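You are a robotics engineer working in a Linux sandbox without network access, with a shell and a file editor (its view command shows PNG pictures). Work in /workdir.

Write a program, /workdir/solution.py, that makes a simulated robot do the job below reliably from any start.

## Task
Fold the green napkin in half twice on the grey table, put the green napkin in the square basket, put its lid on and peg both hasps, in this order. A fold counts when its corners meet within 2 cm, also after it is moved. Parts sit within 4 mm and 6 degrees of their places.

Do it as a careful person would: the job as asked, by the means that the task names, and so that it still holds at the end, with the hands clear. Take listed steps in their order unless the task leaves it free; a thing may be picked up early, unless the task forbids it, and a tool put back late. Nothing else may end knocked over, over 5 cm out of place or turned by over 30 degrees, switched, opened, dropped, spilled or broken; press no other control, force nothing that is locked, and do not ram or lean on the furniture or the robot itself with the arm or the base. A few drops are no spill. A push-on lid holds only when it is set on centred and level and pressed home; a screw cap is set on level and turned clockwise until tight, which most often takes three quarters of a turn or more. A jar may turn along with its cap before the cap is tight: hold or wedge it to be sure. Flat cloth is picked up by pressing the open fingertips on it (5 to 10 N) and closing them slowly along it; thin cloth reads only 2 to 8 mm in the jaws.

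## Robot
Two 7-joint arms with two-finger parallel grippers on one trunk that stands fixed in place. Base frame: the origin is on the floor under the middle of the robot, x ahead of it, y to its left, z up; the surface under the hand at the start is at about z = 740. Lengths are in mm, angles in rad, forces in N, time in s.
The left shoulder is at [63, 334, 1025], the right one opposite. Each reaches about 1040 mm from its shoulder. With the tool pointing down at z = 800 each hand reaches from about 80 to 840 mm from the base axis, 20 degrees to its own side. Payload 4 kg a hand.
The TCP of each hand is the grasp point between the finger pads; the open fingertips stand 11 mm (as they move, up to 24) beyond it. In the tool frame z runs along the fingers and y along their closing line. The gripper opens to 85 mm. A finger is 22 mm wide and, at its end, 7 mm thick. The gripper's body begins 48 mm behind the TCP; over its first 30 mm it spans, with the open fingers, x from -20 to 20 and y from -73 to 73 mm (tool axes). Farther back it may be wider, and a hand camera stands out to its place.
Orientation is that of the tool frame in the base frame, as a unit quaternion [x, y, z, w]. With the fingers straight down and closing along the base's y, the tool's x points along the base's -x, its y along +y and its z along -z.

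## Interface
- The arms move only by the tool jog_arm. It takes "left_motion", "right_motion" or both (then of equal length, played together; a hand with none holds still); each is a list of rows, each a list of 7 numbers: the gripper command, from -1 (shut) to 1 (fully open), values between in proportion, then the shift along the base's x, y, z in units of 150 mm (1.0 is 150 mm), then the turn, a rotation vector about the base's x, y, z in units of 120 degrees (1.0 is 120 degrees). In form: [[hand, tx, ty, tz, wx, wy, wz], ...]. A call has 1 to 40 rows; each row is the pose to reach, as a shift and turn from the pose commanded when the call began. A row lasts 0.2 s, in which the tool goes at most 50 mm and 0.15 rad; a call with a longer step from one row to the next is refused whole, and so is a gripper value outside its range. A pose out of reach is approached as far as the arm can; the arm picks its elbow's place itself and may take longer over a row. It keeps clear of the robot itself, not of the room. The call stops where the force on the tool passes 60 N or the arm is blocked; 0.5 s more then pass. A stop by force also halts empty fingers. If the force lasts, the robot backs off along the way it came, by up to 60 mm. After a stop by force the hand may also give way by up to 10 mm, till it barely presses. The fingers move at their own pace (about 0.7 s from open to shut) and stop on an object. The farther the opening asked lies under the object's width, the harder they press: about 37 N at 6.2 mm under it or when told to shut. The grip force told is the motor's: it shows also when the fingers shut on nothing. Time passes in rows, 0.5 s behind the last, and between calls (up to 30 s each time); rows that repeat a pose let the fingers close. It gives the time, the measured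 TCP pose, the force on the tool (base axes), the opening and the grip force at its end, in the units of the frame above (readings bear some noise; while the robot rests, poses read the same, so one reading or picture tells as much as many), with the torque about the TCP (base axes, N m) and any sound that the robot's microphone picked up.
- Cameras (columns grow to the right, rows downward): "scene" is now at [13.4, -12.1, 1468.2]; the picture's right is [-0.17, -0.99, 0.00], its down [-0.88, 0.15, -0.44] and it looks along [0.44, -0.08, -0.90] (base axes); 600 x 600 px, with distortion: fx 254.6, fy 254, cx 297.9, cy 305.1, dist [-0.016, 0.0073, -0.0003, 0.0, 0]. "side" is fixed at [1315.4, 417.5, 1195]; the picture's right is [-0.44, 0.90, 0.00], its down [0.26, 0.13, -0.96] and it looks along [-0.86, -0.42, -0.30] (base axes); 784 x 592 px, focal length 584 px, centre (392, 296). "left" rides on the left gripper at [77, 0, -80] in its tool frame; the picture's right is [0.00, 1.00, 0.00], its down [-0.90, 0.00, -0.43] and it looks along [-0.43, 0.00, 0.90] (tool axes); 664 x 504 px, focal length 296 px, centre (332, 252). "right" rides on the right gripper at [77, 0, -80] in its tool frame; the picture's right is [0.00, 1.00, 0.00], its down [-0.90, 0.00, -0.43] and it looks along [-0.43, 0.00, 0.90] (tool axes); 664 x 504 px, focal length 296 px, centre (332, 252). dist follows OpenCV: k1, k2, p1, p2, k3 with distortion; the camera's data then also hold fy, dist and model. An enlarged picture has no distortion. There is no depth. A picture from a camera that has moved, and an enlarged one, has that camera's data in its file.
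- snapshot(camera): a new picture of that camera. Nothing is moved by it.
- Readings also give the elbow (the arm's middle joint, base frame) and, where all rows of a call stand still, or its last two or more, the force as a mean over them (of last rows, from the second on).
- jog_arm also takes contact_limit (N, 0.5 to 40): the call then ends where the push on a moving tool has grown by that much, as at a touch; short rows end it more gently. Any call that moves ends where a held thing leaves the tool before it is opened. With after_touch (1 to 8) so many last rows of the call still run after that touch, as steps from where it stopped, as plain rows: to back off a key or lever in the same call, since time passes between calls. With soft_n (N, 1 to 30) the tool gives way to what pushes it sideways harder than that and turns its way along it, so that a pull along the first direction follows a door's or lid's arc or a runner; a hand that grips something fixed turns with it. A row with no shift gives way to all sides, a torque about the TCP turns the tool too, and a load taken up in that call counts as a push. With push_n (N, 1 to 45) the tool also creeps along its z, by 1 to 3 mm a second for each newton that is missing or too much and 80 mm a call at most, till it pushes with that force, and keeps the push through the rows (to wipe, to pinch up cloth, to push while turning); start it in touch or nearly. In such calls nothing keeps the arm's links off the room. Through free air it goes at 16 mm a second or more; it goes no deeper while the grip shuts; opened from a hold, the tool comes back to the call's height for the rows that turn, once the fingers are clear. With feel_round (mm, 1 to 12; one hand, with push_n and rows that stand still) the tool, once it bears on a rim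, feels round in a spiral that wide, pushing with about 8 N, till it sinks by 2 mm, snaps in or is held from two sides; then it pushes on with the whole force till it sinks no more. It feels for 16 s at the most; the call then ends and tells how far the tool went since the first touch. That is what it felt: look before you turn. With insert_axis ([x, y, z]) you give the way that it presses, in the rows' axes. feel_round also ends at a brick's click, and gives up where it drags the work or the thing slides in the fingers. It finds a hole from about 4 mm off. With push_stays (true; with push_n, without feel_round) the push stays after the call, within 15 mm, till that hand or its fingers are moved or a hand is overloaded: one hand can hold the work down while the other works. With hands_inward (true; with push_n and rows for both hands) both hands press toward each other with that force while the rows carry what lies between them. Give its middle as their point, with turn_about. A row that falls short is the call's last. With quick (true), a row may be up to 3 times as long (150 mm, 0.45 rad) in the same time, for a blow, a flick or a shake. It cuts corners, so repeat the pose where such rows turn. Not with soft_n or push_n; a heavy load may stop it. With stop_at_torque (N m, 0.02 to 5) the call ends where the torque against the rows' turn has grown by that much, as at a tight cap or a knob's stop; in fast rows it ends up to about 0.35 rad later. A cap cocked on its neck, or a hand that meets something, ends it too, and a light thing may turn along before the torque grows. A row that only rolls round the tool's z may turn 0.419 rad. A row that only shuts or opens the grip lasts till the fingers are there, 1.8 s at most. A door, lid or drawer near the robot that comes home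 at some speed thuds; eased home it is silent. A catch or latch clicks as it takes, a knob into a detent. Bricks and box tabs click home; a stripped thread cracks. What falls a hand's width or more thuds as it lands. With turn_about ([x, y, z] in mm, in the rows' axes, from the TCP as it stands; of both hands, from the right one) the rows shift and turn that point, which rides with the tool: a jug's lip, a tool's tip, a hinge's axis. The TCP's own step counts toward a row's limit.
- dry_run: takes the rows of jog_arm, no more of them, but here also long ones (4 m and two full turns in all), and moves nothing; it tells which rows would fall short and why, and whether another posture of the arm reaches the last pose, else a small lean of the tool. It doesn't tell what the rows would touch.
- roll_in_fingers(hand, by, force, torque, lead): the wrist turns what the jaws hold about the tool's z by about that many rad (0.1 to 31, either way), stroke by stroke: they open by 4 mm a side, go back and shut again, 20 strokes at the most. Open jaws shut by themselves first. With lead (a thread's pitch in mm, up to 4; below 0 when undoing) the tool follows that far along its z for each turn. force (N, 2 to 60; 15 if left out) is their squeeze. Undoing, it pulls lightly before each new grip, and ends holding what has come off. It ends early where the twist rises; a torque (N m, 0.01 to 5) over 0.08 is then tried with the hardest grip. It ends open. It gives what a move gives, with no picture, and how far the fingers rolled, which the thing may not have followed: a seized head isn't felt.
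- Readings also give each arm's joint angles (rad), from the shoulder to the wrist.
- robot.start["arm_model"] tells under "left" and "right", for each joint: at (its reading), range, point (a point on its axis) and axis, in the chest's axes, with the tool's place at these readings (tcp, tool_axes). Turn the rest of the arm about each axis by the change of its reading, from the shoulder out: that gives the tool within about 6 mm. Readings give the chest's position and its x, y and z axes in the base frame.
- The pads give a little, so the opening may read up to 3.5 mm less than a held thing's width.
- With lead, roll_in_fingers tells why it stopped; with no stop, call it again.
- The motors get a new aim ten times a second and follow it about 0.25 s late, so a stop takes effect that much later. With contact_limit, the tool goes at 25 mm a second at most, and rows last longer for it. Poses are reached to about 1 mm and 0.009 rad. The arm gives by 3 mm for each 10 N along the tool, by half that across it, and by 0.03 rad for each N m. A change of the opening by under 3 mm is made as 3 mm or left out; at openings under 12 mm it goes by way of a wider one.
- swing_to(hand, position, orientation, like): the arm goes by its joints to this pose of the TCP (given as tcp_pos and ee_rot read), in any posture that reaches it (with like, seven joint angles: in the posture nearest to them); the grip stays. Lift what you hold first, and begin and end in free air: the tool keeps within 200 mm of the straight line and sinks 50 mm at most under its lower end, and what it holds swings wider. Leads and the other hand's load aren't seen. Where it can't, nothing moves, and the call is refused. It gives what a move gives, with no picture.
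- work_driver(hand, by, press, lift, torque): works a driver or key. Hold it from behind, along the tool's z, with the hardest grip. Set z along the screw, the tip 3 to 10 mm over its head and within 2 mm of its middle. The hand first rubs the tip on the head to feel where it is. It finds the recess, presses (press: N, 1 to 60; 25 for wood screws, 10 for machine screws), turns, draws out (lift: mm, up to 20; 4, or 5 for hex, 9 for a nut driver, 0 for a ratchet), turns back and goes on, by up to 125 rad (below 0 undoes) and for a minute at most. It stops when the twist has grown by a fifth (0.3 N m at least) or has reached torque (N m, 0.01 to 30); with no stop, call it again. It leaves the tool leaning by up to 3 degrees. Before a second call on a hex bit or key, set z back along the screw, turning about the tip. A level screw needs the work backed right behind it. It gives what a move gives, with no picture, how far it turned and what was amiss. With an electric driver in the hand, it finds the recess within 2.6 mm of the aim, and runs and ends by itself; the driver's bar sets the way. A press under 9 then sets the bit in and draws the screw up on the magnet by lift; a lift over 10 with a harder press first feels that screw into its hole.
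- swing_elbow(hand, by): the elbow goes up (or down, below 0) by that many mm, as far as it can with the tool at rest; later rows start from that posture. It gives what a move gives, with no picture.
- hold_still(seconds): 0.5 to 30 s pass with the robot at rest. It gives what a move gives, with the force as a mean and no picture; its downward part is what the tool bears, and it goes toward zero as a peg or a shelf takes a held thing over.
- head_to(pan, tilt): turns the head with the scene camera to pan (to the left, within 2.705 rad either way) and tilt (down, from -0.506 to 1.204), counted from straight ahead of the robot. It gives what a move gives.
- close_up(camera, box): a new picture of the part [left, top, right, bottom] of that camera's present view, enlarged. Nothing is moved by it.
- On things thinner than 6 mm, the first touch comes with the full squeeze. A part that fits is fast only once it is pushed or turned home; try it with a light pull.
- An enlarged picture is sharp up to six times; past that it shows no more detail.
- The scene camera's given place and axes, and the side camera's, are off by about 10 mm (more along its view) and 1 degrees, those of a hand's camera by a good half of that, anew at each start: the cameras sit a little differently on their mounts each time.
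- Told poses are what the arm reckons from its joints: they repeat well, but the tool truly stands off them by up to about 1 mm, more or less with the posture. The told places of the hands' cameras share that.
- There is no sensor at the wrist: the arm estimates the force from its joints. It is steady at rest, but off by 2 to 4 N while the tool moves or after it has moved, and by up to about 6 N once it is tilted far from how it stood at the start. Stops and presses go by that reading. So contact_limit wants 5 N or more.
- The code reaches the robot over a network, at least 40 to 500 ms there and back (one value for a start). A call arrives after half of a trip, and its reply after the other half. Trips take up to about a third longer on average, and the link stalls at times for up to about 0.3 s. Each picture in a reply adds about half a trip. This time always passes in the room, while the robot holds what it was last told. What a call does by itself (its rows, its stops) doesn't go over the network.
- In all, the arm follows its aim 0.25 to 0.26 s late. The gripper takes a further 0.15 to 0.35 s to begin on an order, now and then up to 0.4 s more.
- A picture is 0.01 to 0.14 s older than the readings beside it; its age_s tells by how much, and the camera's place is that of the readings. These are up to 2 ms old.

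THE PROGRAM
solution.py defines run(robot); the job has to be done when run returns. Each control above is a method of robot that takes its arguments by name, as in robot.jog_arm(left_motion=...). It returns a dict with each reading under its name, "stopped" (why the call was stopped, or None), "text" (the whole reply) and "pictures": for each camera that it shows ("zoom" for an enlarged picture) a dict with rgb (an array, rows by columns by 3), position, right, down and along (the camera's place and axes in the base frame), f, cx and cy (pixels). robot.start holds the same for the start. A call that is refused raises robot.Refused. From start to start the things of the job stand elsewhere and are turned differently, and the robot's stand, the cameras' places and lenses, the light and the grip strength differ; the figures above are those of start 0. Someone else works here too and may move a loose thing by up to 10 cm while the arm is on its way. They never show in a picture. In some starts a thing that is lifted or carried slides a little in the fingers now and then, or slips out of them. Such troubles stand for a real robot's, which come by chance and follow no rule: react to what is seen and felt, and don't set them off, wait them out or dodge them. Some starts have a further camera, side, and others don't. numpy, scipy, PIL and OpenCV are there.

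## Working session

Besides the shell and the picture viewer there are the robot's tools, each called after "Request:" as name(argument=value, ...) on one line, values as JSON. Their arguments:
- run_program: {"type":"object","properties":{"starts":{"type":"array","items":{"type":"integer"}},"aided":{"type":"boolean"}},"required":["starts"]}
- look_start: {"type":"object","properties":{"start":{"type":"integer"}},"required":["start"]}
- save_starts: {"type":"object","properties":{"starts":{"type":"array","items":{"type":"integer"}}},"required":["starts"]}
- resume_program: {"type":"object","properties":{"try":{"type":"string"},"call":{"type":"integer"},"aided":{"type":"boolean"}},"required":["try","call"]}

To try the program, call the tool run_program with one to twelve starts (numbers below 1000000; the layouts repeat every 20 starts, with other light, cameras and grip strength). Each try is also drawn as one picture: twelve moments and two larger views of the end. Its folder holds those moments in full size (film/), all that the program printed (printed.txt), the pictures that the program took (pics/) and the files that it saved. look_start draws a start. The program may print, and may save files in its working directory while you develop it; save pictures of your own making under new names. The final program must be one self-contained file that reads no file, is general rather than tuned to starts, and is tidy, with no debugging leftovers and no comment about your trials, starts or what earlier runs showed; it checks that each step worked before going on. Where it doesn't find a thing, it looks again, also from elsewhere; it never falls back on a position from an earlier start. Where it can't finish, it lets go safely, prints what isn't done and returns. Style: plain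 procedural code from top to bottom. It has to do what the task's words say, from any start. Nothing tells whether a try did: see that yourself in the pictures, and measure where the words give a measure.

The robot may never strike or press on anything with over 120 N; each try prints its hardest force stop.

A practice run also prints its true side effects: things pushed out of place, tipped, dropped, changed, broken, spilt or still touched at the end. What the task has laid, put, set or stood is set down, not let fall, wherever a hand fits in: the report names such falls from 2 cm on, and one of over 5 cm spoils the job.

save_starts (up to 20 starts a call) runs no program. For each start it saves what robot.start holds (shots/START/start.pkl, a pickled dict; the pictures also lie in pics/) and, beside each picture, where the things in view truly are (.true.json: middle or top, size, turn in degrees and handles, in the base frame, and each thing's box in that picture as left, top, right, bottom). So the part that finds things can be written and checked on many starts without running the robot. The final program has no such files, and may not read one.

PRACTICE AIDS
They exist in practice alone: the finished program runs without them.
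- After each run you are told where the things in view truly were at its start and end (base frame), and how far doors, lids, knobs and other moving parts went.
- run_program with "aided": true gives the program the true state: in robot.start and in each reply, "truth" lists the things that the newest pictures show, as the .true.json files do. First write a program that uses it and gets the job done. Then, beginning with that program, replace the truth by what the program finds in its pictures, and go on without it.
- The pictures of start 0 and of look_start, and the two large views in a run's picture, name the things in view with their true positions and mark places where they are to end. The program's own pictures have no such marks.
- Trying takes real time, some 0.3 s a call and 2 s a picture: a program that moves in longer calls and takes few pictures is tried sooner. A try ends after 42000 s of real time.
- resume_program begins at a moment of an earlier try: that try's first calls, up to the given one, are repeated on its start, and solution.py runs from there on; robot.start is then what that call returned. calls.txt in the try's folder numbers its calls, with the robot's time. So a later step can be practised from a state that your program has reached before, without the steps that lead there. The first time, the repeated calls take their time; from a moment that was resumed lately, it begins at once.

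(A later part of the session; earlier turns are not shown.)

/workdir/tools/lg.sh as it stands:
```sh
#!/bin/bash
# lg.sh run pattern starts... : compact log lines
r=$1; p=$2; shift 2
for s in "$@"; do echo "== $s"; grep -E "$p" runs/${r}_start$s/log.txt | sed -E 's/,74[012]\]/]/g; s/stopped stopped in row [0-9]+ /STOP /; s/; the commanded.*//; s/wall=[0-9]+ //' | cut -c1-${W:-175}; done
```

Request:
run_program(starts=[44,49,107,136,100,101,102,106,110,111,112,117], aided=true)

```text
start 44: the program ran to its end; ended at 178 s after 107 calls; force stops 0; side effects: none; picture: runs/075_start44/film.png
truly, at the start (base frame, mm): green napkin middle [530.0, -9.0, 758.0], its own corners [[501.0, 0.0, 741.0], [434.0, -81.0, 741.0], [612.0, -126.0, 741.0], [640.0, 124.0, 741.0]], 37% lying open; grey table top [635.0, -90.0, 740.0], turned -90.0 degrees; square basket top [572.0, -274.0, 745.0], turned -7.0 degrees; plaited basket middle [572.0, -274.0, 770.0], turned -7.0 degrees; plaited lid middle [464.0, 422.0, 759.0], turned -149.0 degrees; basket peg middle [333.0, -222.0, 760.0], turned -105.0 degrees; basket peg middle [326.0, -348.0, 760.0], turned -72.0 degrees; folded blue t-shirt middle [481.0, -555.0, 771.0], turned -89.0 degrees; folded blue t-shirt middle [480.0, -563.0, 750.0], turned -91.0 degrees; small yellow t-shirt middle [843.0, -581.0, 772.0], its own corners (two of the hem, then the upper outer ends) [[764.0, -586.0, 741.0], [836.0, -577.0, 741.0], [892.0, -679.0, 741.0], [788.0, -504.0, 741.0]], the middle of its top edge [927.0, -603.0, 745.0], 20% lying open
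truly, at the end (base frame, mm): green napkin middle [530.0, -9.0, 758.0], its own corners [[501.0, 0.0, 741.0], [434.0, -81.0, 741.0], [612.0, -126.0, 741.0], [640.0, 124.0, 741.0]], 37% lying open; grey table top [635.0, -90.0, 740.0], turned -90.0 degrees; square basket top [573.0, -268.0, 745.0], turned -6.0 degrees; plaited basket middle [573.0, -268.0, 770.0], turned -6.0 degrees; plaited lid middle [464.0, 422.0, 759.0], turned -149.0 degrees; basket peg middle [558.0, -403.0, 795.0], turned -41.0 degrees; basket peg middle [588.0, -134.0, 795.0], turned -58.0 degrees; folded blue t-shirt middle [481.0, -555.0, 771.0], turned -89.0 degrees; folded blue t-shirt middle [480.0, -563.0, 750.0], turned -91.0 degrees

start 49: the program ran to its end; ended at 310 s after 166 calls; force stops 0; side effects: napkin peg1 on the floor; picture: runs/075_start49/film.png
truly, at the start (base frame, mm): green napkin middle [568.0, 9.0, 759.0], its own corners [[525.0, 31.0, 741.0], [459.0, -59.0, 749.0], [600.0, -146.0, 741.0], [663.0, 107.0, 741.0]], 34% lying open; grey table top [635.0, -90.0, 740.0], turned -90.0 degrees; square basket top [577.0, -287.0, 745.0], turned -87.0 degrees; plaited basket middle [577.0, -287.0, 770.0], turned -87.0 degrees; plaited lid middle [487.0, 410.0, 759.0], turned -106.0 degrees; basket peg middle [343.0, -225.0, 760.0], turned -59.0 degrees; basket peg middle [358.0, -392.0, 760.0], turned -69.0 degrees; folded blue t-shirt middle [481.0, -555.0, 771.0], turned -89.0 degrees; folded blue t-shirt middle [480.0, -563.0, 750.0], turned -91.0 degrees
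truly, at the end (base frame, mm): green napkin middle [568.0, 9.0, 759.0], its own corners [[525.0, 31.0, 741.0], [459.0, -59.0, 749.0], [600.0, -146.0, 741.0], [663.0, 107.0, 741.0]], 34% lying open; grey table top [635.0, -90.0, 740.0], turned -90.0 degrees; square basket top [577.0, -288.0, 745.0], turned -87.0 degrees; plaited basket middle [577.0, -288.0, 770.0], turned -87.0 degrees; plaited lid middle [487.0, 410.0, 759.0], turned -106.0 degrees; basket peg middle [535.0, -535.0, 10.0], turned -60.0 degrees; basket peg middle [435.0, -330.0, 750.0], turned -51.0 degrees; folded blue t-shirt middle [481.0, -555.0, 771.0], turned -89.0 degrees; folded blue t-shirt middle [480.0, -563.0, 750.0], turned -91.0 degrees

start 107: the program ran to its end; ended at 373 s after 239 calls; force stops 0; side effects: none; picture: runs/075_start107/film.png
truly, at the start (base frame, mm): green napkin middle [480.0, -50.0, 759.0], its own corners [[446.0, -35.0, 742.0], [374.0, -96.0, 741.0], [546.0, -135.0, 741.0], [570.0, 68.0, 741.0]], 36% lying open; grey table top [585.0, -190.0, 740.0], turned -90.0 degrees; square basket top [498.0, -365.0, 745.0], turned 178.0 degrees; plaited basket middle [498.0, -365.0, 770.0], turned 178.0 degrees; plaited lid middle [437.0, 277.0, 759.0], turned 145.0 degrees; basket peg middle [310.0, -307.0, 760.0], turned -127.0 degrees; basket peg middle [286.0, -498.0, 760.0], turned -88.0 degrees; folded blue t-shirt middle [431.0, -655.0, 771.0], turned -89.0 degrees; folded blue t-shirt middle [430.0, -663.0, 750.0], turned -91.0 degrees
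truly, at the end (base frame, mm): green napkin middle [456.0, -305.0, 772.0], its own corners [[394.0, -237.0, 741.0], [491.0, -506.0, 771.0], [505.0, -275.0, 741.0], [473.0, -129.0, 741.0]], 39% lying open; grey table top [585.0, -190.0, 740.0], turned -90.0 degrees; square basket top [506.0, -418.0, 745.0], turned -179.0 degrees; plaited basket middle [506.0, -418.0, 770.0], turned -179.0 degrees; plaited lid middle [437.0, 277.0, 759.0], turned 145.0 degrees; basket peg middle [414.0, -491.0, 755.0], turned -37.0 degrees; basket peg middle [504.0, -284.0, 795.0], turned -19.0 degrees; folded blue t-shirt middle [431.0, -655.0, 771.0], turned -89.0 degrees; folded blue t-shirt middle [430.0, -663.0, 750.0], turned -91.0 degrees; small yellow t-shirt middle [793.0, -681.0, 772.0], its own corners (two of the hem, then the upper outer ends) [[714.0, -685.0, 741.0], [786.0, -677.0, 741.0], [842.0, -779.0, 741.0], [738.0, -604.0, 741.0]], the middle of its top edge [877.0, -703.0, 745.0], 20% lying open

start 136: the program ran to its end; ended at 347 s after 241 calls; force stops 0; side effects: none; picture: runs/075_start136/film.png
truly, at the start (base frame, mm): green napkin middle [529.0, 102.0, 762.0], its own corners [[494.0, 115.0, 741.0], [430.0, 27.0, 762.0], [590.0, -33.0, 741.0], [565.0, 187.0, 741.0]], 31% lying open; grey table top [585.0, 10.0, 740.0], turned -90.0 degrees; square basket top [528.0, -202.0, 745.0], turned -92.0 degrees; plaited basket middle [528.0, -202.0, 770.0], turned -92.0 degrees; plaited lid middle [434.0, 456.0, 759.0], turned 57.0 degrees; basket peg middle [319.0, -142.0, 760.0], turned -115.0 degrees; basket peg middle [279.0, -260.0, 760.0], turned -89.0 degrees; folded blue t-shirt middle [431.0, -455.0, 771.0],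 turned -89.0 degrees; folded blue t-shirt middle [430.0, -463.0, 750.0], turned -91.0 degrees
truly, at the end (base frame, mm): green napkin middle [529.0, 102.0, 762.0], its own corners [[494.0, 115.0, 741.0], [430.0, 27.0, 762.0], [590.0, -33.0, 741.0], [565.0, 187.0, 741.0]], 31% lying open; grey table top [585.0, 10.0, 740.0], turned -90.0 degrees; square basket top [528.0, -202.0, 745.0], turned -92.0 degrees; plaited basket middle [528.0, -202.0, 770.0], turned -92.0 degrees; plaited lid middle [434.0, 456.0, 759.0], turned 57.0 degrees; basket peg middle [303.0, 38.0, 760.0], turned 176.0 degrees; basket peg middle [350.0, 58.0, 750.0], turned -126.0 degrees; folded blue t-shirt middle [431.0, -455.0, 771.0], turned -89.0 degrees; folded blue t-shirt middle [430.0, -463.0, 750.0], turned -91.0 degrees; small yellow t-shirt middle [793.0, -481.0, 772.0], its own corners (two of the hem, then the upper outer ends) [[714.0, -486.0, 741.0], [786.0, -477.0, 741.0], [842.0, -579.0, 741.0], [738.0, -404.0, 741.0]], the middle of its top edge [877.0, -503.0, 745.0], 20% lying open

start 100: the program ran to its end; ended at 196 s after 115 calls; force stops 0; side effects: none; picture: runs/075_start100/film.png
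truly, at the start (base frame, mm): green napkin middle [549.0, -29.0, 759.0], its own corners [[519.0, -17.0, 741.0], [460.0, -105.0, 741.0], [591.0, -159.0, 741.0], [664.0, 84.0, 741.0]], 33% lying open; grey table top [635.0, -140.0, 740.0], turned -90.0 degrees; square basket top [550.0, -334.0, 745.0], turned -77.0 degrees; plaited basket middle [550.0, -334.0, 770.0], turned -77.0 degrees; plaited lid middle [472.0, 316.0, 759.0], turned -21.0 degrees; basket peg middle [317.0, -258.0, 760.0], turned -106.0 degrees; basket peg middle [328.0, -425.0, 760.0], turned -88.0 degrees; folded blue t-shirt middle [481.0, -605.0, 771.0], turned -89.0 degrees; folded blue t-shirt middle [480.0, -613.0, 750.0], turned -91.0 degrees
truly, at the end (base frame, mm): green napkin middle [549.0, -29.0, 759.0], its own corners [[519.0, -17.0, 741.0], [460.0, -105.0, 741.0], [591.0, -159.0, 741.0], [664.0, 84.0, 741.0]], 33% lying open; grey table top [635.0, -140.0, 740.0], turned -90.0 degrees; square basket top [606.0, -345.0, 745.0], turned -77.0 degrees; plaited basket middle [606.0, -345.0, 770.0], turned -77.0 degrees; plaited lid middle [472.0, 316.0, 759.0], turned -21.0 degrees; basket peg middle [475.0, -376.0, 795.0], turned -44.0 degrees; basket peg middle [738.0, -315.0, 795.0], turned -118.0 degrees; folded blue t-shirt middle [481.0, -605.0, 771.0], turned -89.0 degrees; folded blue t-shirt middle [480.0, -613.0, 750.0], turned -91.0 degrees

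start 101: the program ran to its end; ended at 228 s after 110 calls; force stops 0; side effects: none; picture: runs/075_start101/film.png
truly, at the start (base frame, mm): green napkin middle [577.0, 64.0, 759.0], its own corners [[541.0, 78.0, 741.0], [473.0, -6.0, 773.0], [640.0, -43.0, 741.0], [623.0, 178.0, 741.0]], 30% lying open; grey table top [635.0, -90.0, 740.0], turned -90.0 degrees; square basket top [571.0, -274.0, 745.0], turned -82.0 degrees; plaited basket middle [571.0, -274.0, 770.0], turned -82.0 degrees; plaited lid middle [495.0, 358.0, 759.0], turned 107.0 degrees; basket peg middle [336.0, -244.0, 760.0], turned -100.0 degrees; basket peg middle [335.0, -392.0, 760.0], turned -70.0 degrees; folded blue t-shirt middle [481.0, -555.0, 771.0], turned -89.0 degrees; folded blue t-shirt middle [480.0, -563.0, 750.0], turned -91.0 degrees
truly, at the end (base frame, mm): green napkin middle [577.0, 64.0, 759.0], its own corners [[541.0, 78.0, 741.0], [473.0, -6.0, 773.0], [640.0, -43.0, 741.0], [623.0, 178.0, 741.0]], 30% lying open; grey table top [635.0, -90.0, 740.0], turned -90.0 degrees; square basket top [567.0, -274.0, 745.0], turned -82.0 degrees; plaited basket middle [567.0, -274.0, 770.0], turned -82.0 degrees; plaited lid middle [495.0, 358.0, 759.0], turned 107.0 degrees; basket peg middle [701.0, -256.0, 795.0], turned 136.0 degrees; basket peg middle [434.0, -291.0, 795.0], turned -137.0 degrees; folded blue t-shirt middle [481.0, -555.0, 771.0], turned -89.0 degrees; folded blue t-shirt middle [480.0, -563.0, 750.0], turned -91.0 degrees

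start 102: the program ran to its end; ended at 199 s after 131 calls; force stops 0; side effects: none; picture: runs/075_start102/film.png
truly, at the start (base frame, mm): green napkin middle [503.0, -96.0, 760.0], its own corners [[466.0, -87.0, 741.0], [404.0, -176.0, 768.0], [572.0, -212.0, 741.0], [565.0, -17.0, 741.0]], 30% lying open; grey table top [585.0, -190.0, 740.0], turned -90.0 degrees; square basket top [474.0, -359.0, 745.0], turned 178.0 degrees; plaited basket middle [474.0, -359.0, 770.0], turned 178.0 degrees; plaited lid middle [437.0, 256.0, 759.0], turned -118.0 degrees; basket peg middle [293.0, -307.0, 760.0], turned -96.0 degrees; basket peg middle [299.0, -487.0, 760.0], turned -54.0 degrees; folded blue t-shirt middle [431.0, -655.0, 771.0], turned -89.0 degrees; folded blue t-shirt middle [430.0, -663.0, 750.0], turned -91.0 degrees
truly, at the end (base frame, mm): green napkin middle [490.0, -110.0, 757.0], its own corners [[447.0, -93.0, 741.0], [451.0, -244.0, 756.0], [582.0, -217.0, 741.0], [566.0, -16.0, 741.0]], 39% lying open; grey table top [585.0, -190.0, 740.0], turned -90.0 degrees; square basket top [473.0, -363.0, 745.0], turned 179.0 degrees; plaited basket middle [473.0, -363.0, 770.0], turned 179.0 degrees; plaited lid middle [437.0, 256.0, 759.0], turned -118.0 degrees; basket peg middle [475.0, -229.0, 795.0], turned -146.0 degrees; basket peg middle [508.0, -225.0, 760.0], turned 167.0 degrees

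start 106: the program ran to its end; ended at 204 s after 118 calls; force stops 0; side effects: none; picture: runs/075_start106/film.png
truly, at the start (base frame, mm): green napkin middle [450.0, -59.0, 759.0], its own corners [[432.0, -29.0, 741.0], [350.0, -119.0, 741.0], [485.0, -195.0, 741.0], [565.0, 41.0, 741.0]], 35% lying open; grey table top [585.0, -140.0, 740.0], turned -90.0 degrees; square basket top [506.0, -315.0, 745.0], turned -84.0 degrees; plaited basket middle [506.0, -315.0, 770.0], turned -84.0 degrees; plaited lid middle [436.0, 302.0, 759.0], turned 58.0 degrees; basket peg middle [306.0, -303.0, 760.0], turned -115.0 degrees; basket peg middle [287.0, -444.0, 760.0], turned -89.0 degrees; folded blue t-shirt middle [431.0, -605.0, 771.0], turned -89.0 degrees; folded blue t-shirt middle [430.0, -613.0, 750.0], turned -91.0 degrees; small yellow t-shirt middle [793.0, -631.0, 772.0], its own corners (two of the hem, then the upper outer ends) [[714.0, -636.0, 741.0], [786.0, -627.0, 741.0], [842.0, -729.0, 741.0], [738.0, -554.0, 741.0]], the middle of its top edge [877.0, -653.0, 745.0], 20% lying open
truly, at the end (base frame, mm): green napkin middle [453.0, -61.0, 755.0], its own corners [[439.0, -29.0, 742.0], [347.0, -105.0, 741.0], [479.0, -204.0, 740.0], [565.0, 42.0, 741.0]], 35% lying open; grey table top [585.0, -140.0, 740.0], turned -90.0 degrees; square basket top [504.0, -313.0, 745.0], turned -84.0 degrees; plaited basket middle [504.0, -313.0, 770.0], turned -84.0 degrees; plaited lid middle [436.0, 302.0, 759.0], turned 58.0 degrees; basket peg middle [638.0, -300.0, 795.0], turned -53.0 degrees; basket peg middle [370.0, -327.0, 795.0], turned -140.0 degrees; folded blue t-shirt middle [431.0, -605.0, 771.0], turned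 -89.0 degrees; folded blue t-shirt middle [430.0, -613.0, 750.0], turned -91.0 degrees

start 110: the program ran to its end; ended at 214 s after 128 calls; force stops 0; side effects: none; picture: runs/075_start110/film.png
truly, at the start (base frame, mm): green napkin middle [570.0, 10.0, 757.0], its own corners [[535.0, 23.0, 741.0], [485.0, -81.0, 741.0], [668.0, -80.0, 741.0], [624.0, 110.0, 741.0]], 32% lying open; grey table top [635.0, -140.0, 740.0], turned -90.0 degrees; square basket top [564.0, -326.0, 745.0], turned -78.0 degrees; plaited basket middle [564.0, -326.0, 770.0], turned -78.0 degrees; plaited lid middle [449.0, 349.0, 759.0], turned 176.0 degrees; basket peg middle [340.0, -286.0, 760.0], turned -101.0 degrees; basket peg middle [325.0, -434.0, 760.0], turned -101.0 degrees; folded blue t-shirt middle [481.0, -605.0, 771.0], turned -89.0 degrees; folded blue t-shirt middle [480.0, -613.0, 750.0], turned -91.0 degrees
truly, at the end (base frame, mm): green napkin middle [570.0, 10.0, 757.0], its own corners [[535.0, 23.0, 741.0], [485.0, -81.0, 741.0], [668.0, -80.0, 741.0], [624.0, 110.0, 741.0]], 32% lying open; grey table top [635.0, -140.0, 740.0], turned -90.0 degrees; square basket top [561.0, -326.0, 745.0], turned -79.0 degrees; plaited basket middle [561.0, -326.0, 770.0], turned -79.0 degrees; plaited lid middle [449.0, 349.0, 759.0], turned 176.0 degrees; basket peg middle [428.0, -353.0, 795.0], turned 79.0 degrees; basket peg middle [693.0, -300.0, 795.0], turned 55.0 degrees; folded blue t-shirt middle [481.0, -605.0, 771.0], turned -89.0 degrees; folded blue t-shirt middle [480.0, -613.0, 750.0], turned -91.0 degrees

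start 111: the program ran to its end; ended at 233 s after 127 calls; force stops 0; side effects: none; picture: runs/075_start111/film.png
truly, at the start (base frame, mm): green napkin middle [510.0, 70.0, 760.0], its own corners [[474.0, 86.0, 741.0], [401.0, 12.0, 741.0], [566.0, -30.0, 746.0], [576.0, 137.0, 741.0]], 26% lying open; grey table top [585.0, -90.0, 740.0], turned -90.0 degrees; square basket top [527.0, -251.0, 745.0], turned 111.0 degrees; plaited basket middle [527.0, -251.0, 770.0], turned 111.0 degrees; plaited lid middle [437.0, 362.0, 759.0], turned 10.0 degrees; basket peg middle [292.0, -243.0, 760.0], turned -120.0 degrees; basket peg middle [286.0, -364.0, 760.0], turned -77.0 degrees; folded blue t-shirt middle [431.0, -555.0, 771.0], turned -89.0 degrees; folded blue t-shirt middle [430.0, -563.0, 750.0], turned -91.0 degrees
truly, at the end (base frame, mm): green napkin middle [509.0, 70.0, 760.0], its own corners [[474.0, 86.0, 741.0], [403.0, 7.0, 741.0], [566.0, -30.0, 746.0], [576.0, 137.0, 741.0]], 26% lying open; grey table top [585.0, -90.0, 740.0], turned -90.0 degrees; square basket top [526.0, -255.0, 745.0], turned 109.0 degrees; plaited basket middle [526.0, -255.0, 770.0], turned 109.0 degrees; plaited lid middle [437.0, 362.0, 759.0], turned 10.0 degrees; basket peg middle [400.0, -299.0, 795.0], turned -120.0 degrees; basket peg middle [654.0, -211.0, 795.0], turned -85.0 degrees; folded blue t-shirt middle [431.0, -555.0, 771.0], turned -89.0 degrees; folded blue t-shirt middle [430.0, -563.0, 750.0], turned -91.0 degrees

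start 112: the program ran to its end; ended at 193 s after 119 calls; force stops 0; side effects: napkin peg2 on the floor; picture: runs/075_start112/film.png
truly, at the start (base frame, mm): green napkin middle [551.0, 123.0, 760.0], its own corners [[523.0, 160.0, 741.0], [444.0, 95.0, 741.0], [570.0, -26.0, 741.0], [627.0, 196.0, 741.0]], 31% lying open; grey table top [685.0, -40.0, 740.0], turned -90.0 degrees; square basket top [615.0, -208.0, 745.0], turned -103.0 degrees; plaited basket middle [615.0, -208.0, 770.0], turned -103.0 degrees; plaited lid middle [530.0, 414.0, 759.0], turned 172.0 degrees; basket peg middle [407.0, -184.0, 760.0], turned -91.0 degrees; basket peg middle [406.0, -340.0, 760.0], turned -95.0 degrees; folded blue t-shirt middle [531.0, -505.0, 771.0], turned -89.0 degrees; folded blue t-shirt middle [530.0, -513.0, 750.0], turned -91.0 degrees
truly, at the end (base frame, mm): green napkin middle [551.0, 123.0, 760.0], its own corners [[523.0, 160.0, 741.0], [444.0, 95.0, 741.0], [570.0, -26.0, 741.0], [627.0, 196.0, 741.0]], 31% lying open; grey table top [685.0, -40.0, 740.0], turned -90.0 degrees; square basket top [615.0, -208.0, 745.0], turned -103.0 degrees; plaited basket middle [615.0, -208.0, 770.0], turned -103.0 degrees; plaited lid middle [530.0, 414.0, 759.0], turned 172.0 degrees; basket peg middle [198.0, 21.0, 56.0], turned 111.0 degrees; basket peg middle [905.0, 479.0, 10.0], turned -37.0 degrees

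start 117: the program ran to its end; ended at 220 s after 141 calls; force stops 0; side effects: none; picture: runs/075_start117/film.png
truly, at the start (base frame, mm): green napkin middle [473.0, 129.0, 761.0], its own corners [[438.0, 147.0, 741.0], [388.0, 34.0, 776.0], [543.0, -24.0, 741.0], [532.0, 216.0, 741.0]], 29% lying open; grey table top [535.0, -40.0, 740.0], turned -90.0 degrees; square basket top [477.0, -249.0, 745.0], turned -97.0 degrees; plaited basket middle [477.0, -249.0, 770.0], turned -97.0 degrees; plaited lid middle [398.0, 428.0, 759.0], turned 154.0 degrees; basket peg middle [222.0, -201.0, 760.0], turned -100.0 degrees; basket peg middle [221.0, -326.0, 760.0], turned -103.0 degrees; folded blue t-shirt middle [381.0, -505.0, 771.0], turned -89.0 degrees; folded blue t-shirt middle [380.0, -513.0, 750.0], turned -91.0 degrees
truly, at the end (base frame, mm): green napkin middle [473.0, 129.0, 761.0], its own corners [[438.0, 147.0, 741.0], [388.0, 34.0, 776.0], [543.0, -24.0, 741.0], [532.0, 216.0, 741.0]], 29% lying open; grey table top [535.0, -40.0, 740.0], turned -90.0 degrees; square basket top [478.0, -250.0, 745.0], turned -96.0 degrees; plaited basket middle [478.0, -250.0, 770.0], turned -96.0 degrees; plaited lid middle [398.0, 428.0, 759.0], turned 154.0 degrees; basket peg middle [613.0, -265.0, 795.0], turned -112.0 degrees; basket peg middle [344.0, -235.0, 795.0], turned -85.0 degrees; folded blue t-shirt middle [381.0, -505.0, 771.0], turned -89.0 degrees; folded blue t-shirt middle [380.0, -513.0, 750.0], turned -91.0 degrees
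```

```bash
cd /workdir; W=150 tools/lg.sh 075 "DROPPED|PEG |CROSS| peg |touch|felt|FAILED|DONE|SHORT|60 N" 49 136 112 107 | sed -E 's/cam \[[^]]*\] //; s/ F\[[^]]*\]//; s/ g[0-9]+ / /' | cut -c1-125 | head -150
```

```text
== 49
  53 PEG [358.6,-391.3] shank [0,0] T [343,-225,760] 31/0 [358,-392,760] 21/0
  61 peg r [357.6,-390.4,787.1] w22.8 q7 0.4
  66 touch -1.2 r [400.5,-401.0,789.5] w22.4 q7 0.5
  74 DROPPED [401,-401] d 63 v -105 psi 0.1
  88 PEG [343.0,-224.4] shank [0,0] T [343,-225,760] 31/0 [415,-400,750] 10/79
  96 peg r [343.2,-224.3,786.9] w22.8 q7 0.1
 101 touch -3.9 r [397.9,-165.7,786.8] w22.8 q7 -0.2
 108 DROPPED [399,-165] d 53 v 131 psi -0.4
 122 PEG [423.8,-398.5] shank [-28,-1] T [405,-172,750] -24/79 [415,-400,750] 10/79
 122 CROSSWISE skew 0.0 lean 0.0
 130 peg r [428.5,-398.8,768.7] w22.4 q7 0.6
 138 touch -4.3 r [353.6,-29.5,768.6] w22.4 q7 -1.1
 154 PEG [411.9,-176.9] shank [-21,18] T [405,-172,750] -24/79 [343,-20,750] -36/79
 179 PEG [411.9,-176.6] shank [-21,17] T [405,-172,750] -24/79 [343,-20,750] -36/79
 206 PEG [411.7,-176.9] shank [-21,17] T [405,-172,750] -24/79 [343,-20,750] -36/79
 206 CROSSWISE skew 0.0 lean 0.0
 215 peg r [414.7,-178.9,769.2] w22.4 q7 -1.1
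 221 touch 19.1 r [353.5,-29.0,792.3] w22.4 q7 -1.5
 241 PEG [332.3,-7.3] shank [24,-25] T [327,-3,759] 4/41 [344,-20,750] -36/79
 252 peg r [325.3,-0.0,766.0] w22.4 q7 -2.4
 260 touch -4.7 r [453.2,-293.3,825.2] w21.9 q7 -0.1
 274 PEG [350.5,-26.2] shank [-20,19] T [535,-535,10] 30/79 [344,-20,750] -36/79
 285 peg r [358.2,-32.2,765.9] w22.4 q7 1.6
 306 PEG [428.8,-336.6] shank [11,24] T [535,-535,10] 30/79 [435,-330,750] 39/79
 306 FAILED a peg or its hasp is out of reach
== 136
  47 PEG [279.3,-261.0] shank [0,0] T [319,-142,760] -25/0 [279,-260,760] 1/0
  55 peg r [282.3,-260.6,787.3] w22.8 q7 0.3
  60 touch -4.0 r [338.4,-246.3,787.5] w22.8 q7 -0.0
  68 DROPPED [339,-246] d 69 v -50 psi -0.5
  80 PEG [362.6,-258.2] shank [-24,13] T [319,-142,760] -25/0 [354,-254,750] -26/79
  80 CROSSWISE skew 1.3 lean 0.0
  89 peg r [355.1,-250.2,767.8] w42.0 q7 1.2
  95 touch -3.4 r [352.6,59.3,768.0] w42.0 q7 0.2
 112 PEG [319.9,-142.2] shank [0,0] T [319,-142,760] -25/0 [350,58,750] -36/79
 119 peg r [318.9,-142.7,787.1] w22.8 q7 0.8
 124 touch -4.2 r [344.3,-181.5,787.1] w22.8 q7 0.4
 131 DROPPED [345,-182] d 66 v 13 psi -1.7
 144 PEG [343.8,-204.7] shank [2,27] T [344,-196,750] -88/79 [350,58,750] -36/79
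 144 CROSSWISE skew 1.6 lean 0.0
 152 peg r [348.6,-193.5,768.2] w40.9 q7 -1.5
 155 SHORT right [143.97   0.41] [352,61,801] [3.061, -0.965, 1.602, 1.874, 0.997, 1.372, -1.199] carry_peg
 156 SHORT right [171.71   0.  ] [352,61,764] [3.063, -0.984, 1.585, 1.874, 1.012, 1.393, -1.213] set_down
 156 touch 131.6 r [352.3,-39.4,903.4] w40.9 q7 -1.2
 170 PEG [302.5,38.2] shank [0,0] T [303,38,760] 86/180 [350,58,750] -36/79
 171 SHORT right [101.7    0.19] [302,38,844] [3.063, -0.634, 1.658, 2.096, 0.866, 0.99, -0.848] take_peg
 172 SHORT right [150.1   0. ] [302,38,787] [3.065, -0.668, 1.628, 2.096, 0.899, 1.021, -0.883] take_peg
 174 peg r [275.5,-16.4,924.4] w0.0 q7 -0.9
 176 SHORT right [49.11  0.  ] [276,-16,874] [3.061, -0.707, 1.593, 2.101, 0.935, 1.051, -0.922] take_peg
 188 PEG [302.9,37.9] shank [0,0] T [303,38,760] 86/180 [350,58,750] -36/79
 189 SHORT right [101.3    0.19] [303,38,844] [3.056, -0.7, 1.592, 2.098, 0.925, 1.051, -0.913] take_peg
 190 SHORT right [149.67   0.  ] [303,38,787] [3.061, -0.7, 1.597, 2.098, 0.929, 1.045, -0.915] take_peg
 192 peg r [276.0,-15.6,924.3] w0.0 q7 -0.9
 194 SHORT right [49.21  0.  ] [276,-16,874] [3.061, -0.703, 1.6, 2.1, 0.932, 1.044, -0.915] take_peg
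 206 PEG [302.4,37.9] shank [0,0] T [303,38,760] 86/180 [350,58,750] -36/79
 208 SHORT right [101.18   0.19] [302,38,844] [3.058, -0.642, 1.646, 2.101, 0.88, 0.993, -0.864] take_peg
 208 SHORT right [149.96   0.  ] [302,38,787] [3.058, -0.668, 1.625, 2.101, 0.904, 1.016, -0.89] take_peg
 210 peg r [276.7,-16.4,924.6] w0.0 q7 -0.9
 212 SHORT right [48.4  0. ] [277,-16,874] [3.061, -0.695, 1.606, 2.105, 0.932, 1.037, -0.918] take_peg
 224 PEG [302.6,37.8] shank [0,0] T [303,38,760] 86/180 [350,58,750] -36/79
 225 SHORT right [101.2    0.18] [303,38,844] [3.058, -0.66, 1.634, 2.094, 0.881, 1.011, -0.86] take_peg
 226 SHORT right [149.86   0.  ] [303,38,787] [3.058, -0.661, 1.637, 2.094, 0.885, 1.007, -0.859] take_peg
 228 peg r [276.7,-16.4,924.4] w0.0 q7 -0.9
 230 SHORT right [48.9  0. ] [277,-16,874] [3.06, -0.663, 1.641, 2.096, 0.888, 1.004, -0.862] take_peg
 241 PEG [302.6,37.5] shank [0,0] T [303,38,760] 86/180 [350,58,750] -36/79
 243 SHORT right [102.     0.19] [303,37,844] [3.063, -0.613, 1.672, 2.096, 0.848, 0.97, -0.836] take_peg
 244 SHORT right [1.4939e+02 1.0000e-02] [303,37,787] [3.06, -0.641, 1.649, 2.103, 0.885, 0.983, -0.869] take_peg
 246 peg r [276.8,-15.1,925.7] w0.0 q7 -0.9
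 247 SHORT right [43.01  0.  ] [277,-15,874] [3.063, -0.726, 1.595, 2.119, 0.974, 1.042, -0.956] take_peg
 260 PEG [302.1,37.9] shank [0,0] T [303,38,760] 86/180 [350,58,750] -36/79
 261 SHORT right [101.09   0.19] [302,38,844] [3.058, -0.644, 1.644, 2.101, 0.878, 0.993, -0.855] take_peg
 262 SHORT right [149.59   0.  ] [302,38,787] [3.06, -0.66, 1.634, 2.103, 0.895, 1.005, -0.873] take_peg
 264 peg r [275.5,-17.1,923.7] w0.0 q7 -0.9
 265 SHORT right [48.9  0. ] [276,-17,874] [3.06, -0.689, 1.607, 2.105, 0.923, 1.031, -0.909] take_peg
 278 PEG [302.7,37.5] shank [0,0] T [303,38,760] 86/180 [350,58,750] -36/79
 279 SHORT right [100.92   0.19] [303,37,844] [3.054, -0.667, 1.623, 2.1, 0.894, 1.012, -0.878] take_peg
 280 SHORT right [149.86   0.  ] [303,37,787] [3.058, -0.691, 1.604, 2.101, 0.918, 1.035, -0.906] take_peg
 282 peg r [275.3,-16.8,924.0] w0.0 q7 -0.9
 283 SHORT right [4.302e+01 1.000e-02] [275,-17,874] [3.056, -0.658, 1.655, 2.121, 0.906, 0.969, -0.881] take_peg
 295 PEG [302.8,37.6] shank [0,0] T [303,38,760] 86/180 [350,58,750] -36/79
 297 SHORT right [100.07   0.18] [303,37,844] [3.06, -0.658, 1.637, 2.098, 0.885, 1.004, -0.86] take_peg
 298 SHORT right [1.4844e+02 1.0000e-02] [303,37,787] [3.067, -0.658, 1.646, 2.094, 0.887, 1.0, -0.867] take_peg
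 300 peg r [276.3,-14.7,923.6] w0.0 q7 -0.9
 302 SHORT right [48.5  0. ] [276,-15,874] [3.065, -0.691, 1.616, 2.098, 0.92, 1.03, -0.901] take_peg
 314 PEG [302.7,37.9] shank [0,0] T [303,38,760] 86/180 [350,58,750] -36/79
 315 SHORT right [100.97   0.18] [303,38,844] [3.06, -0.665, 1.63, 2.098, 0.892, 1.014, -0.873] take_peg
 316 SHORT right [149.54   0.  ] [303,38,787] [3.061, -0.667, 1.634, 2.098, 0.894, 1.012, -0.873] take_peg
 318 peg r [276.0,-16.9,923.7] w0.0 q7 -0.9
 320 SHORT right [48.6  0. ] [276,-17,874] [3.061, -0.693, 1.609, 2.1, 0.922, 1.037, -0.901] take_peg
 332 PEG [302.6,37.8] shank [0,0] T [303,38,760] 86/180 [350,58,750] -36/79
 333 SHORT right [100.88   0.19] [303,37,844] [3.058, -0.698, 1.59, 2.105, 0.934, 1.047, -0.92] take_peg
 334 SHORT right [149.33   0.  ] [303,37,787] [3.058, -0.7, 1.593, 2.105, 0.935, 1.044, -0.918] take_peg
 336 peg r [276.4,-16.1,923.9] w0.0 q7 -0.9
 338 SHORT right [48.6  0. ] [276,-16,874] [3.06, -0.665, 1.632, 2.107, 0.908, 1.004, -0.885] take_peg
 345 FAILED a peg would not go into its hasp
== 112
  47 PEG [405.7,-340.2] shank [0,0] T [407,-184,760] -1/0 [406,-340,760] -5/0
  53 peg r [405.3,-340.1,786.8] w22.8 q7 0.3
  59 touch -3.9 r [418.1,-290.2,786.7] w22.8 q7 -0.1
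  66 DROPPED [419,-290] d 56 v -123 psi -0.4
  77 PEG [406.4,-184.3] shank [0,0] T [407,-184,760] -1/0 [430,-297,750] -27/79
  84 peg r [406.1,-183.9,787.2] w22.8 q7 0.2
  90 touch -3.9 r [433.2,-162.8,787.1] w22.8 q7 -0.3
  97 DROPPED [433,-163] d 69 v 4 psi 1.6
 109 PEG [438.9,-301.1] shank [-24,14] T [435,-149,750] -80/79 [430,-297,750] -27/79
 109 CROSSWISE skew 0.0 lean 0.0
 117 peg r [442.7,-302.6,769.0] w22.3 q7 -0.1
 123 touch -4.1 r [352.5,50.8,768.6] w22.3 q7 -1.2
 138 PEG [436.5,-139.9] shank [-3,-27] T [435,-149,750] -80/79 [343,60,750] -35/79
 138 CROSSWISE skew 0.0 lean 0.0
 146 peg r [437.2,-135.5,769.2] w22.3 q7 1.1
 153 touch 19.2 r [354.3,49.3,792.1] w22.3 q7 -1.1
 191 FAILED a peg is not in sight
== 107
  40 PEG [309.7,-307.3] shank [0,0] T [310,-307,760] -37/0 [286,-498,760] 2/0
  47 peg r [311.6,-307.2,786.4] w22.9 q7 0.4
  51 touch -3.7 r [352.9,-249.0,786.2] w22.9 q7 0.1
  60 DROPPED [355,-249] d 28 v 111 psi -1.7
  72 PEG [286.0,-497.9] shank [0,0] T [359,-263,750] -75/79 [286,-498,760] 2/0
  79 peg r [286.4,-498.0,786.9] w22.9 q7 1.0
  84 touch -4.1 r [328.0,-457.1,786.7] w22.9 q7 1.3
  91 DROPPED [328,-457] d 48 v -97 psi 0.7
 103 PEG [339.2,-444.6] shank [-17,-18] T [359,-263,750] -75/79 [335,-450,750] 43/79
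 103 CROSSWISE skew 0.0 lean 0.2
 112 peg r [333.3,-450.6,767.7] w22.3 q7 -2.0
 119 touch -4.7 r [353.8,-112.3,767.0] w22.3 q7 -2.0
 131 PEG [356.6,-272.7] shank [0,28] T [359,-263,750] -75/79 [355,-112,750] -54/79
 131 CROSSWISE skew 1.6 lean 0.0
 138 peg r [360.9,-261.1,768.4] w41.2 q7 -1.5
 143 touch 10.6 r [353.7,-102.9,783.2] w40.0 q7 -1.1
 158 PEG [345.7,-116.4] shank [39,16] T [369,-95,750] -30/79 [355,-117,750] -26/79
 158 CROSSWISE skew 0.0 lean 0.0
 166 peg r [350.1,-114.4,768.0] w25.1 q7 -1.3
 172 touch 11.8 r [353.2,-108.8,783.7] w25.1 q7 -2.5
 185 PEG [342.3,-122.8] shank [15,-23] T [375,-96,750] -22/79 [348,-130,750] -45/79
 198 peg r [336.6,-113.2,766.5] w22.9 q7 -2.4
 204 touch 11.3 r [515.9,-226.9,841.1] w22.9 q7 -0.0
 211 felt -4.9 r [517.0,-226.9,824.9] w22.9 q7 -0.0
 222 PEG [381.7,-105.1] shank [-24,14] T [375,-98,750] -21/79 [505,-232,795] 68/0
 233 peg r [390.1,-107.1,766.7] w23.2 q7 1.9
 250 touch -7.0 r [504.4,-502.8,822.3] w22.3 q7 2.1
 252 SHORT right [19.43  0.  ] [525,-521,881] [-0.6, 1.255, -0.429, 0.602, 0.126, 2.046, 2.3] peg_hasp
 265 PEG [410.0,-494.1] shank [11,16] T [414,-491,755] 53/79 [504,-284,795] 71/0
 270 peg r [410.2,-493.7,850.8] w0.0 q7 -0.2
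 281 PEG [410.6,-493.7] shank [12,17] T [414,-491,755] 53/79 [504,-284,795] 71/0
 286 peg r [410.4,-493.5,850.8] w0.0 q7 -0.4
 297 PEG [410.6,-493.8] shank [12,16] T [414,-491,755] 53/79 [504,-284,795] 71/0
 303 peg r [410.7,-493.6,851.8] w0.0 q7 -0.6
 313 PEG [410.7,-494.5] shank [12,16] T [414,-491,755] 53/79 [504,-284,795] 71/0
```

```bash
cd /workdir; awk '$1>=150 && $1<=205 || $1>=270' runs/075_start49/log.txt | cut -c1-190; W=150 tools/lg.sh 075 "DROPPED|PEG |CROSS| peg |touch|felt|FAILED|DONE|SHORT|60 N" 44 100 101 106 110 111 117 | sed -E 's/cam \[[^]]*\] //; s/ F\[[^]]*\]//; s/ g[0-9]+ / /; s/ T .*//' | grep -v "shank \[0,0\]" | tr '\n' ';' | sed -E 's/ +/ /g; s/==/\n==/g' | cut -c1-1500
```

```text
 152 PEGS [[352,-39],[410,-183]] T [405,-172,750] -24/79 [343,-20,750] -36/79
 154 PEG [411.9,-176.9] shank [-21,18] cam [408,-178,1027] T [405,-172,750] -24/79 [343,-20,750] -36/79
 163 stopped stopped in row 2 (right hand): the force on the tool changed by as much as was asked; the commanded pose now lies on the
 169 LOCATE lid 804.0 [576.2,-286.8] 3.2 side 236.6 seen 1.00 T [487,410,759] -16/0
 174 EMPTY [[441.5,-294.4],[711.0,-279.2]] T [405,-172,750] -24/79 [343,-20,750] -36/79
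 177 PEGS [[351,-39],[409,-182]] T [405,-172,750] -24/79 [343,-20,750] -36/79
 179 PEG [411.9,-176.6] shank [-21,17] cam [407,-178,1028] T [405,-172,750] -24/79 [343,-20,750] -36/79
 188 stopped stopped in row 2 (right hand): the force on the tool changed by as much as was asked; the commanded pose now lies on the
 195 LOCATE lid 804.0 [576.5,-286.9] 3.2 side 236.5 seen 1.00 T [487,410,759] -16/0
 201 EMPTY [[441.7,-294.6],[711.3,-279.3]] T [405,-172,750] -24/79 [343,-20,750] -36/79
 204 PEGS [[351,-39],[409,-183]] T [405,-172,750] -24/79 [343,-20,750] -36/79
 272 PEGS [[351,-39]] T [535,-535,10] 30/79 [344,-20,750] -36/79
 274 PEG [350.5,-26.2] shank [-20,19] cam [348,-35,1027] T [535,-535,10] 30/79 [344,-20,750] -36/79
 285 peg wall=785 r [358.2,-32.2,765.9] F[1,-1,-2] w22.4 g27 q7 1.6
 287 stopped stopped in row 8 (right hand): the held thing left the tool; the commanded pose is now the measured one
 287 ## overhole p58 85.2/0.0 T [535,-535,10] 30/79 [406,-297,750] 21/79
 294 LOCATE lid 804.0 [576.5,-286.9] 3.3 side 236.5 seen 0.99 T [487,410,759] -16/0
 300 EMPTY [[441.7,-294.6],[711.3,-279.3]] T [535,-535,10] 30/79 [435,-330,750] 39/79
 303 PEGS [[427,-334]] T [535,-535,10] 30/79 [435,-330,750] 39/79
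 306 PEG [428.8,-336.6] shank [11,24] cam [426,-328,1028] T [535,-535,10] 30/79 [435,-330,750] 39/79
 306 FAILED a peg or its hasp is out of reach

== 44; 51 peg r [325.3,-347.4,786.8] w0.0 q7 0.5; 70 peg r [332.4,-222.1,786.5] w22.8 q7 0.6; 76 touch -3.8 r [396.7,-163.5,786.5] w22.8 q7 -0.1; 83 DROPPED [398,-163] d 67 v 90 psi 1.3; 95 PEG [410.0,-395.2] shank [24,-13]; 95 CROSSWISE skew 0.0 lean -0.2; 103 peg r [410.8,-395.8,768.9] w22.8 q7 0.8; 110 touch -4.0 r [351.4,-15.9,768.6] w22.8 q7 -1.0; 123 PEG [403.0,-141.2] shank [-6,-27]; 134 peg r [405.4,-131.2,765.9] w22.4 q7 -2.0; 142 touch -4.3 r [567.7,-409.0,825.1] w22.4 q7 0.2; 153 PEG [350.2,-13.8] shank [20,-19]; 164 peg r [342.1,-6.4,766.3] w22.8 q7 -2.4; 171 touch -3.7 r [599.0,-137.7,826.3] w22.8 q7 -0.6; 176 DONE;
== 100; 52 peg r [315.6,-258.7,787.3] w22.4 q7 0.1; 57 touch -4.1 r [377.7,-245.5,786.8] w22.4 q7 0.0; 65 DROPPED [379,-245] d 27 v 125 psi 1.5; 85 peg r [327.6,-424.7,787.4] w22.9 q7 0.3; 90 touch -4.1 r [421.3,-343.7,787.3] w22.9 q7 0.4; 99 DROPPED [422,-343] d 65 v 44 psi -0.8; 110 PEG [372.6,-224.3] shank [6,-27]; 120 peg r [370.2,-213.6,765.7] w22.9 q7 -2.8; 126 touch 10.9 r [490.5,-378.3,840.7] w22.9 q7 -0.3; 134 felt -4.9 r [490.8,-375.4,824.9] w22.4 q7 -0.3; 145 PEG [436.6,-352.8] shank [-24,12]; 145 CROSSWISE skew 0.0 lean 0.0; 153 peg r [440.1,-354.4,768.2] w22.9 q7 -0.8; 159 touch -4.2 r [352.5,-76.8,768.1] w22.9 q7 -1.9; 170 PEG [350.8,-76.3] shank [-19,20]; 180 peg r [357.7,-82.5,766.0] w22.9 q7 1.5; 187 touch -4.9 r [741.5,-302.0,824.6] w22.4 q7 1.1; 194 DONE;
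== 101; 62 peg r [334.6,-392.1,787.8] w22.8 q7 0.4; 67 touch -3.8 r [416.7,-392.8,787.7] w22.8 q7 0.6; 76 DROPPED [417,-395] d 50 v -100 psi -1.3; 99 peg r [336.0,-244.4,787.2] w22.8 q7 0.3; 105 touch -3.6 r [406.2,-162.5,787.2] w22.8 q7 -0.0; 113 DROPPED [407,-162] d 30 v 133 psi 0.0; 128 PEG [414.6,-411.7] shank [-1,28]; 140 peg r [414.6,-422.7,766.4] w22.8 q7 2.9; 148 touch -4.7 r [448.7,-288.7,825.3] w22.8 q7 0.4; 161 PEG [427.3,-157.1] shank [-27,-6]; 161 CROSSWISE skew -0.3 lean 0.0; 171 peg r [428.2,-158.0,768.7] w25.2 q7 0.1; 180 touch -4.5 r [347.7,-10.0,768.2] w24.8 q7 1.3; 196 PEG [346.0,-12.2] shank [20,-19]; 209 peg r [339.0,-5.1,765.7] w22.8 q7 -2.4; 218 touch -3.7 r [705.6,-246.0,825.6] w22.8 q7 1.0; 224 DONE;
== 106; 47 peg r [306.9,-302.8,787.3] w22.5 q7 0.3; 52 touch -3.6 r [312.2,-214.6,787.7] w22.5 q7 -0.1; 59 DROPPED [313,-216] d 62 v 122 psi 0.9; 77 peg r [288.3,-444.3,786.7] w22.8 q7 0.6; 82 touch -3.4 r [376.6,-442.5,787.1] w22.8 q7 1.0; 90 DROPPED [377,-443] d 25 v -112 psi -1.7; 100 PEG [329.2,-199.6] shank [-17,-22]; 100 CROSSWISE skew -0.3 lean 0.0; 106 peg r [328.9,-199.0,768.9] w24.9 q7 0.5; 112 touch -4.1 r [346.6,-52.8,768.7] w24.9 q7 1.3; 128 PEG [381.4,-461.6] shank [-1,27]; 139 peg r [381.5,-471.6,765.5] w22.5 q7 2.8; 146 touch -4.0 r [383.0,-331.6,825.3] w22.5 q7 0.3; 156 PEG [341.9,-53.1] shank [17,-22]; 166 peg r [335.5,-44.6,766.4] w22.8 q7 -2.4; 172 touch 12.0 r [648.7,-307.3,841.6] w22.8 q7 -0.6; 182 felt 3.2 r [644.7,-310.5,832.8] w22.8 q7 -0.6; 198 felt -4.6 r [645.7,-305.8,825.0] w22.5 q7 -0.6; 200 SHORT right [25.11 0. ] [661,-320,889] [-0.138, 1.346, 0.005, 0.202, -0.356, 2.047, -0.703] peg_hasp; 202 DONE;
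== 110; 50 peg r [325.0,-434.1,787.5] w22.9 q7 0.5; 56 touch -4.2 r [410.1,-462.0,787.4] w22.9 q7 0.8; 63 DROPPED [410,-462] d 60 v -103 psi -0.6; 82 peg r [339.9,-286.0,787.7] w22.9 q7 0.2; 87 touch -4.3 r [365.5,-247.6,787.2] w22.9 q7 0.1; 96 DROPPED [365,-247] d 61 v 116 psi -0.1; 106 PEG [388.8,-246.3] shank [-27,-1]; 106 CROSSWISE skew 0.0 lean 0.0; 112 peg r [393.3,-246.7,768.1] w22.4 q7 -0.1; 118 touch -4.2 r [353.0,-68.1,767.9] w22.4 q7 -1.3; 132 PEG [349.8,-64.8] shank [-19,20]; 142 peg r [356.5,-71.7,766.4] w22.4 q7 1.6; 150 touch -4.2 r [443.6,-352.4,825.3] w22.4 q7 -0.2; 161 PEG [432.3,-467.8] shank [-26,8]; 161 CROSSWISE skew 0.0 lean 0.0; 168 peg r [435.4,-469.8,768.6] w22.4 q7 -0.1; 174 touch -4.1 r [352.3,-68.4,768.4] w22.4 q7 -1.8; 188 PEG [350.5,-66.4] shank [-19,20]; 196 peg r [357.9,-74.4,765.8] w22.4 q7 1.4; 207 touch -5.3 r [700.3,-309.0,825.2] w22.4 q7 -1.1; 212 DONE;
== 111; 53 peg r [287.3,-364.1,786.8] w0.0 q7 0.4; 76 peg r [294.5,-243.6,787.8] w23.1 q7 0.3; 80 touch -3.2 r [342.4,-198.8,788.4] w22.9 q7 0.2; 88 DROPPED [342,-198] d 36 v 117 psi -0.4; 99 PEG [310.5,-301.6] shank [10,26]; 99 CROSSWISE skew 0.0 lean 0.2; 107 peg r [311.7,-295.0,767.8] w22.4 q7 1.1; 126 PEG [352.6,-230.6] shank [-24,12]; 126 CROSSWISE skew 0.3 lean 0.0; 133 peg r [353.0,-229.4,769.0] w25.3 q7 0.2; 139 touch -4.1 r [353.6,5.8,768.9] w24.4 q7 -0.6; 155 PEG [352.0,4.3] shank [-23,16]; 165 peg r [360.2,-1.0,766.6] w22.9 q7 2.3; 172 touch 10.5 r [414.2,-297.6,840.5] w22.9 q7 0.2; 193 felt -4.8 r [413.4,-296.8,825.2] w22.9 q7 0.2; 204 PEG [403.9,-28.0] shank [-27,6]; 215 peg r [414.6,-29.8,765.1] w22.9 q7 2.3; 226 touch -4.7 r [663.1,-217.8,825.3] w22.4 q7 -0.8; 231 DONE;
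== 117; 53 peg r [224.7,-328.2,786.2] w22.4 q7 0.4; 58 touch -4.0 r [276.1,-374.9,787.0] w22.4 q7 0.6; 65 DROPPED [275,-375] d 68 v -149 psi -1.2; 78 PEG [268.2,-375.2] shank [28,-3]; 78 CROSSWISE skew 0.0 lean 0.2; 86 peg r [272.7,-375.3,767.8] w22.8 q7 0.9; 92 touch -4.2 r [355.5,7.3,767.4] w22.8 q7 -0.5; 117 peg r [224.5,-198.4,787.2] w22.8 q7 0.8; 122 touch -4.3 r [350.5,-96.8,787.3] w22.8 q7 0.2; 129 DROPPED [352,-97] d 25 v 137 psi 0.8; 142 PEG [349.8,8.7] shank [22,-17]; 155 peg r [340.6,15.2,765.8] w22.4 q7 -2.4; 161 touch -4.9 r [353.8,-229.1,825.1] w22.4 q7 -0.2; 173 PEG [338.7,-95.6] shank [28,-2]; 173 CROSSWISE skew 0.0 lean 0.0; 180 peg r [341.5,-96.5,768.6] w22.4 q7 -0.9; 185 touch -4.7 r [351.8,7.8,768.7] w22.4 q7 -1.6; 197 PEG [350.1,10.2] shank [21,-18]; 206 peg r [341.2,16.6,765.2] w22.4 q7 -2.4; 213 touch -4.9 r [621.2,-258.2,824.9] w22.4 q7 0.4; 215 SHORT right [1.149e+01 1.000e-02] [638,-247,889] [0.248, 1.286, 0.106, 0.265, 0.115, 2.061, 0.44] peg_hasp; 218 DONE;
```

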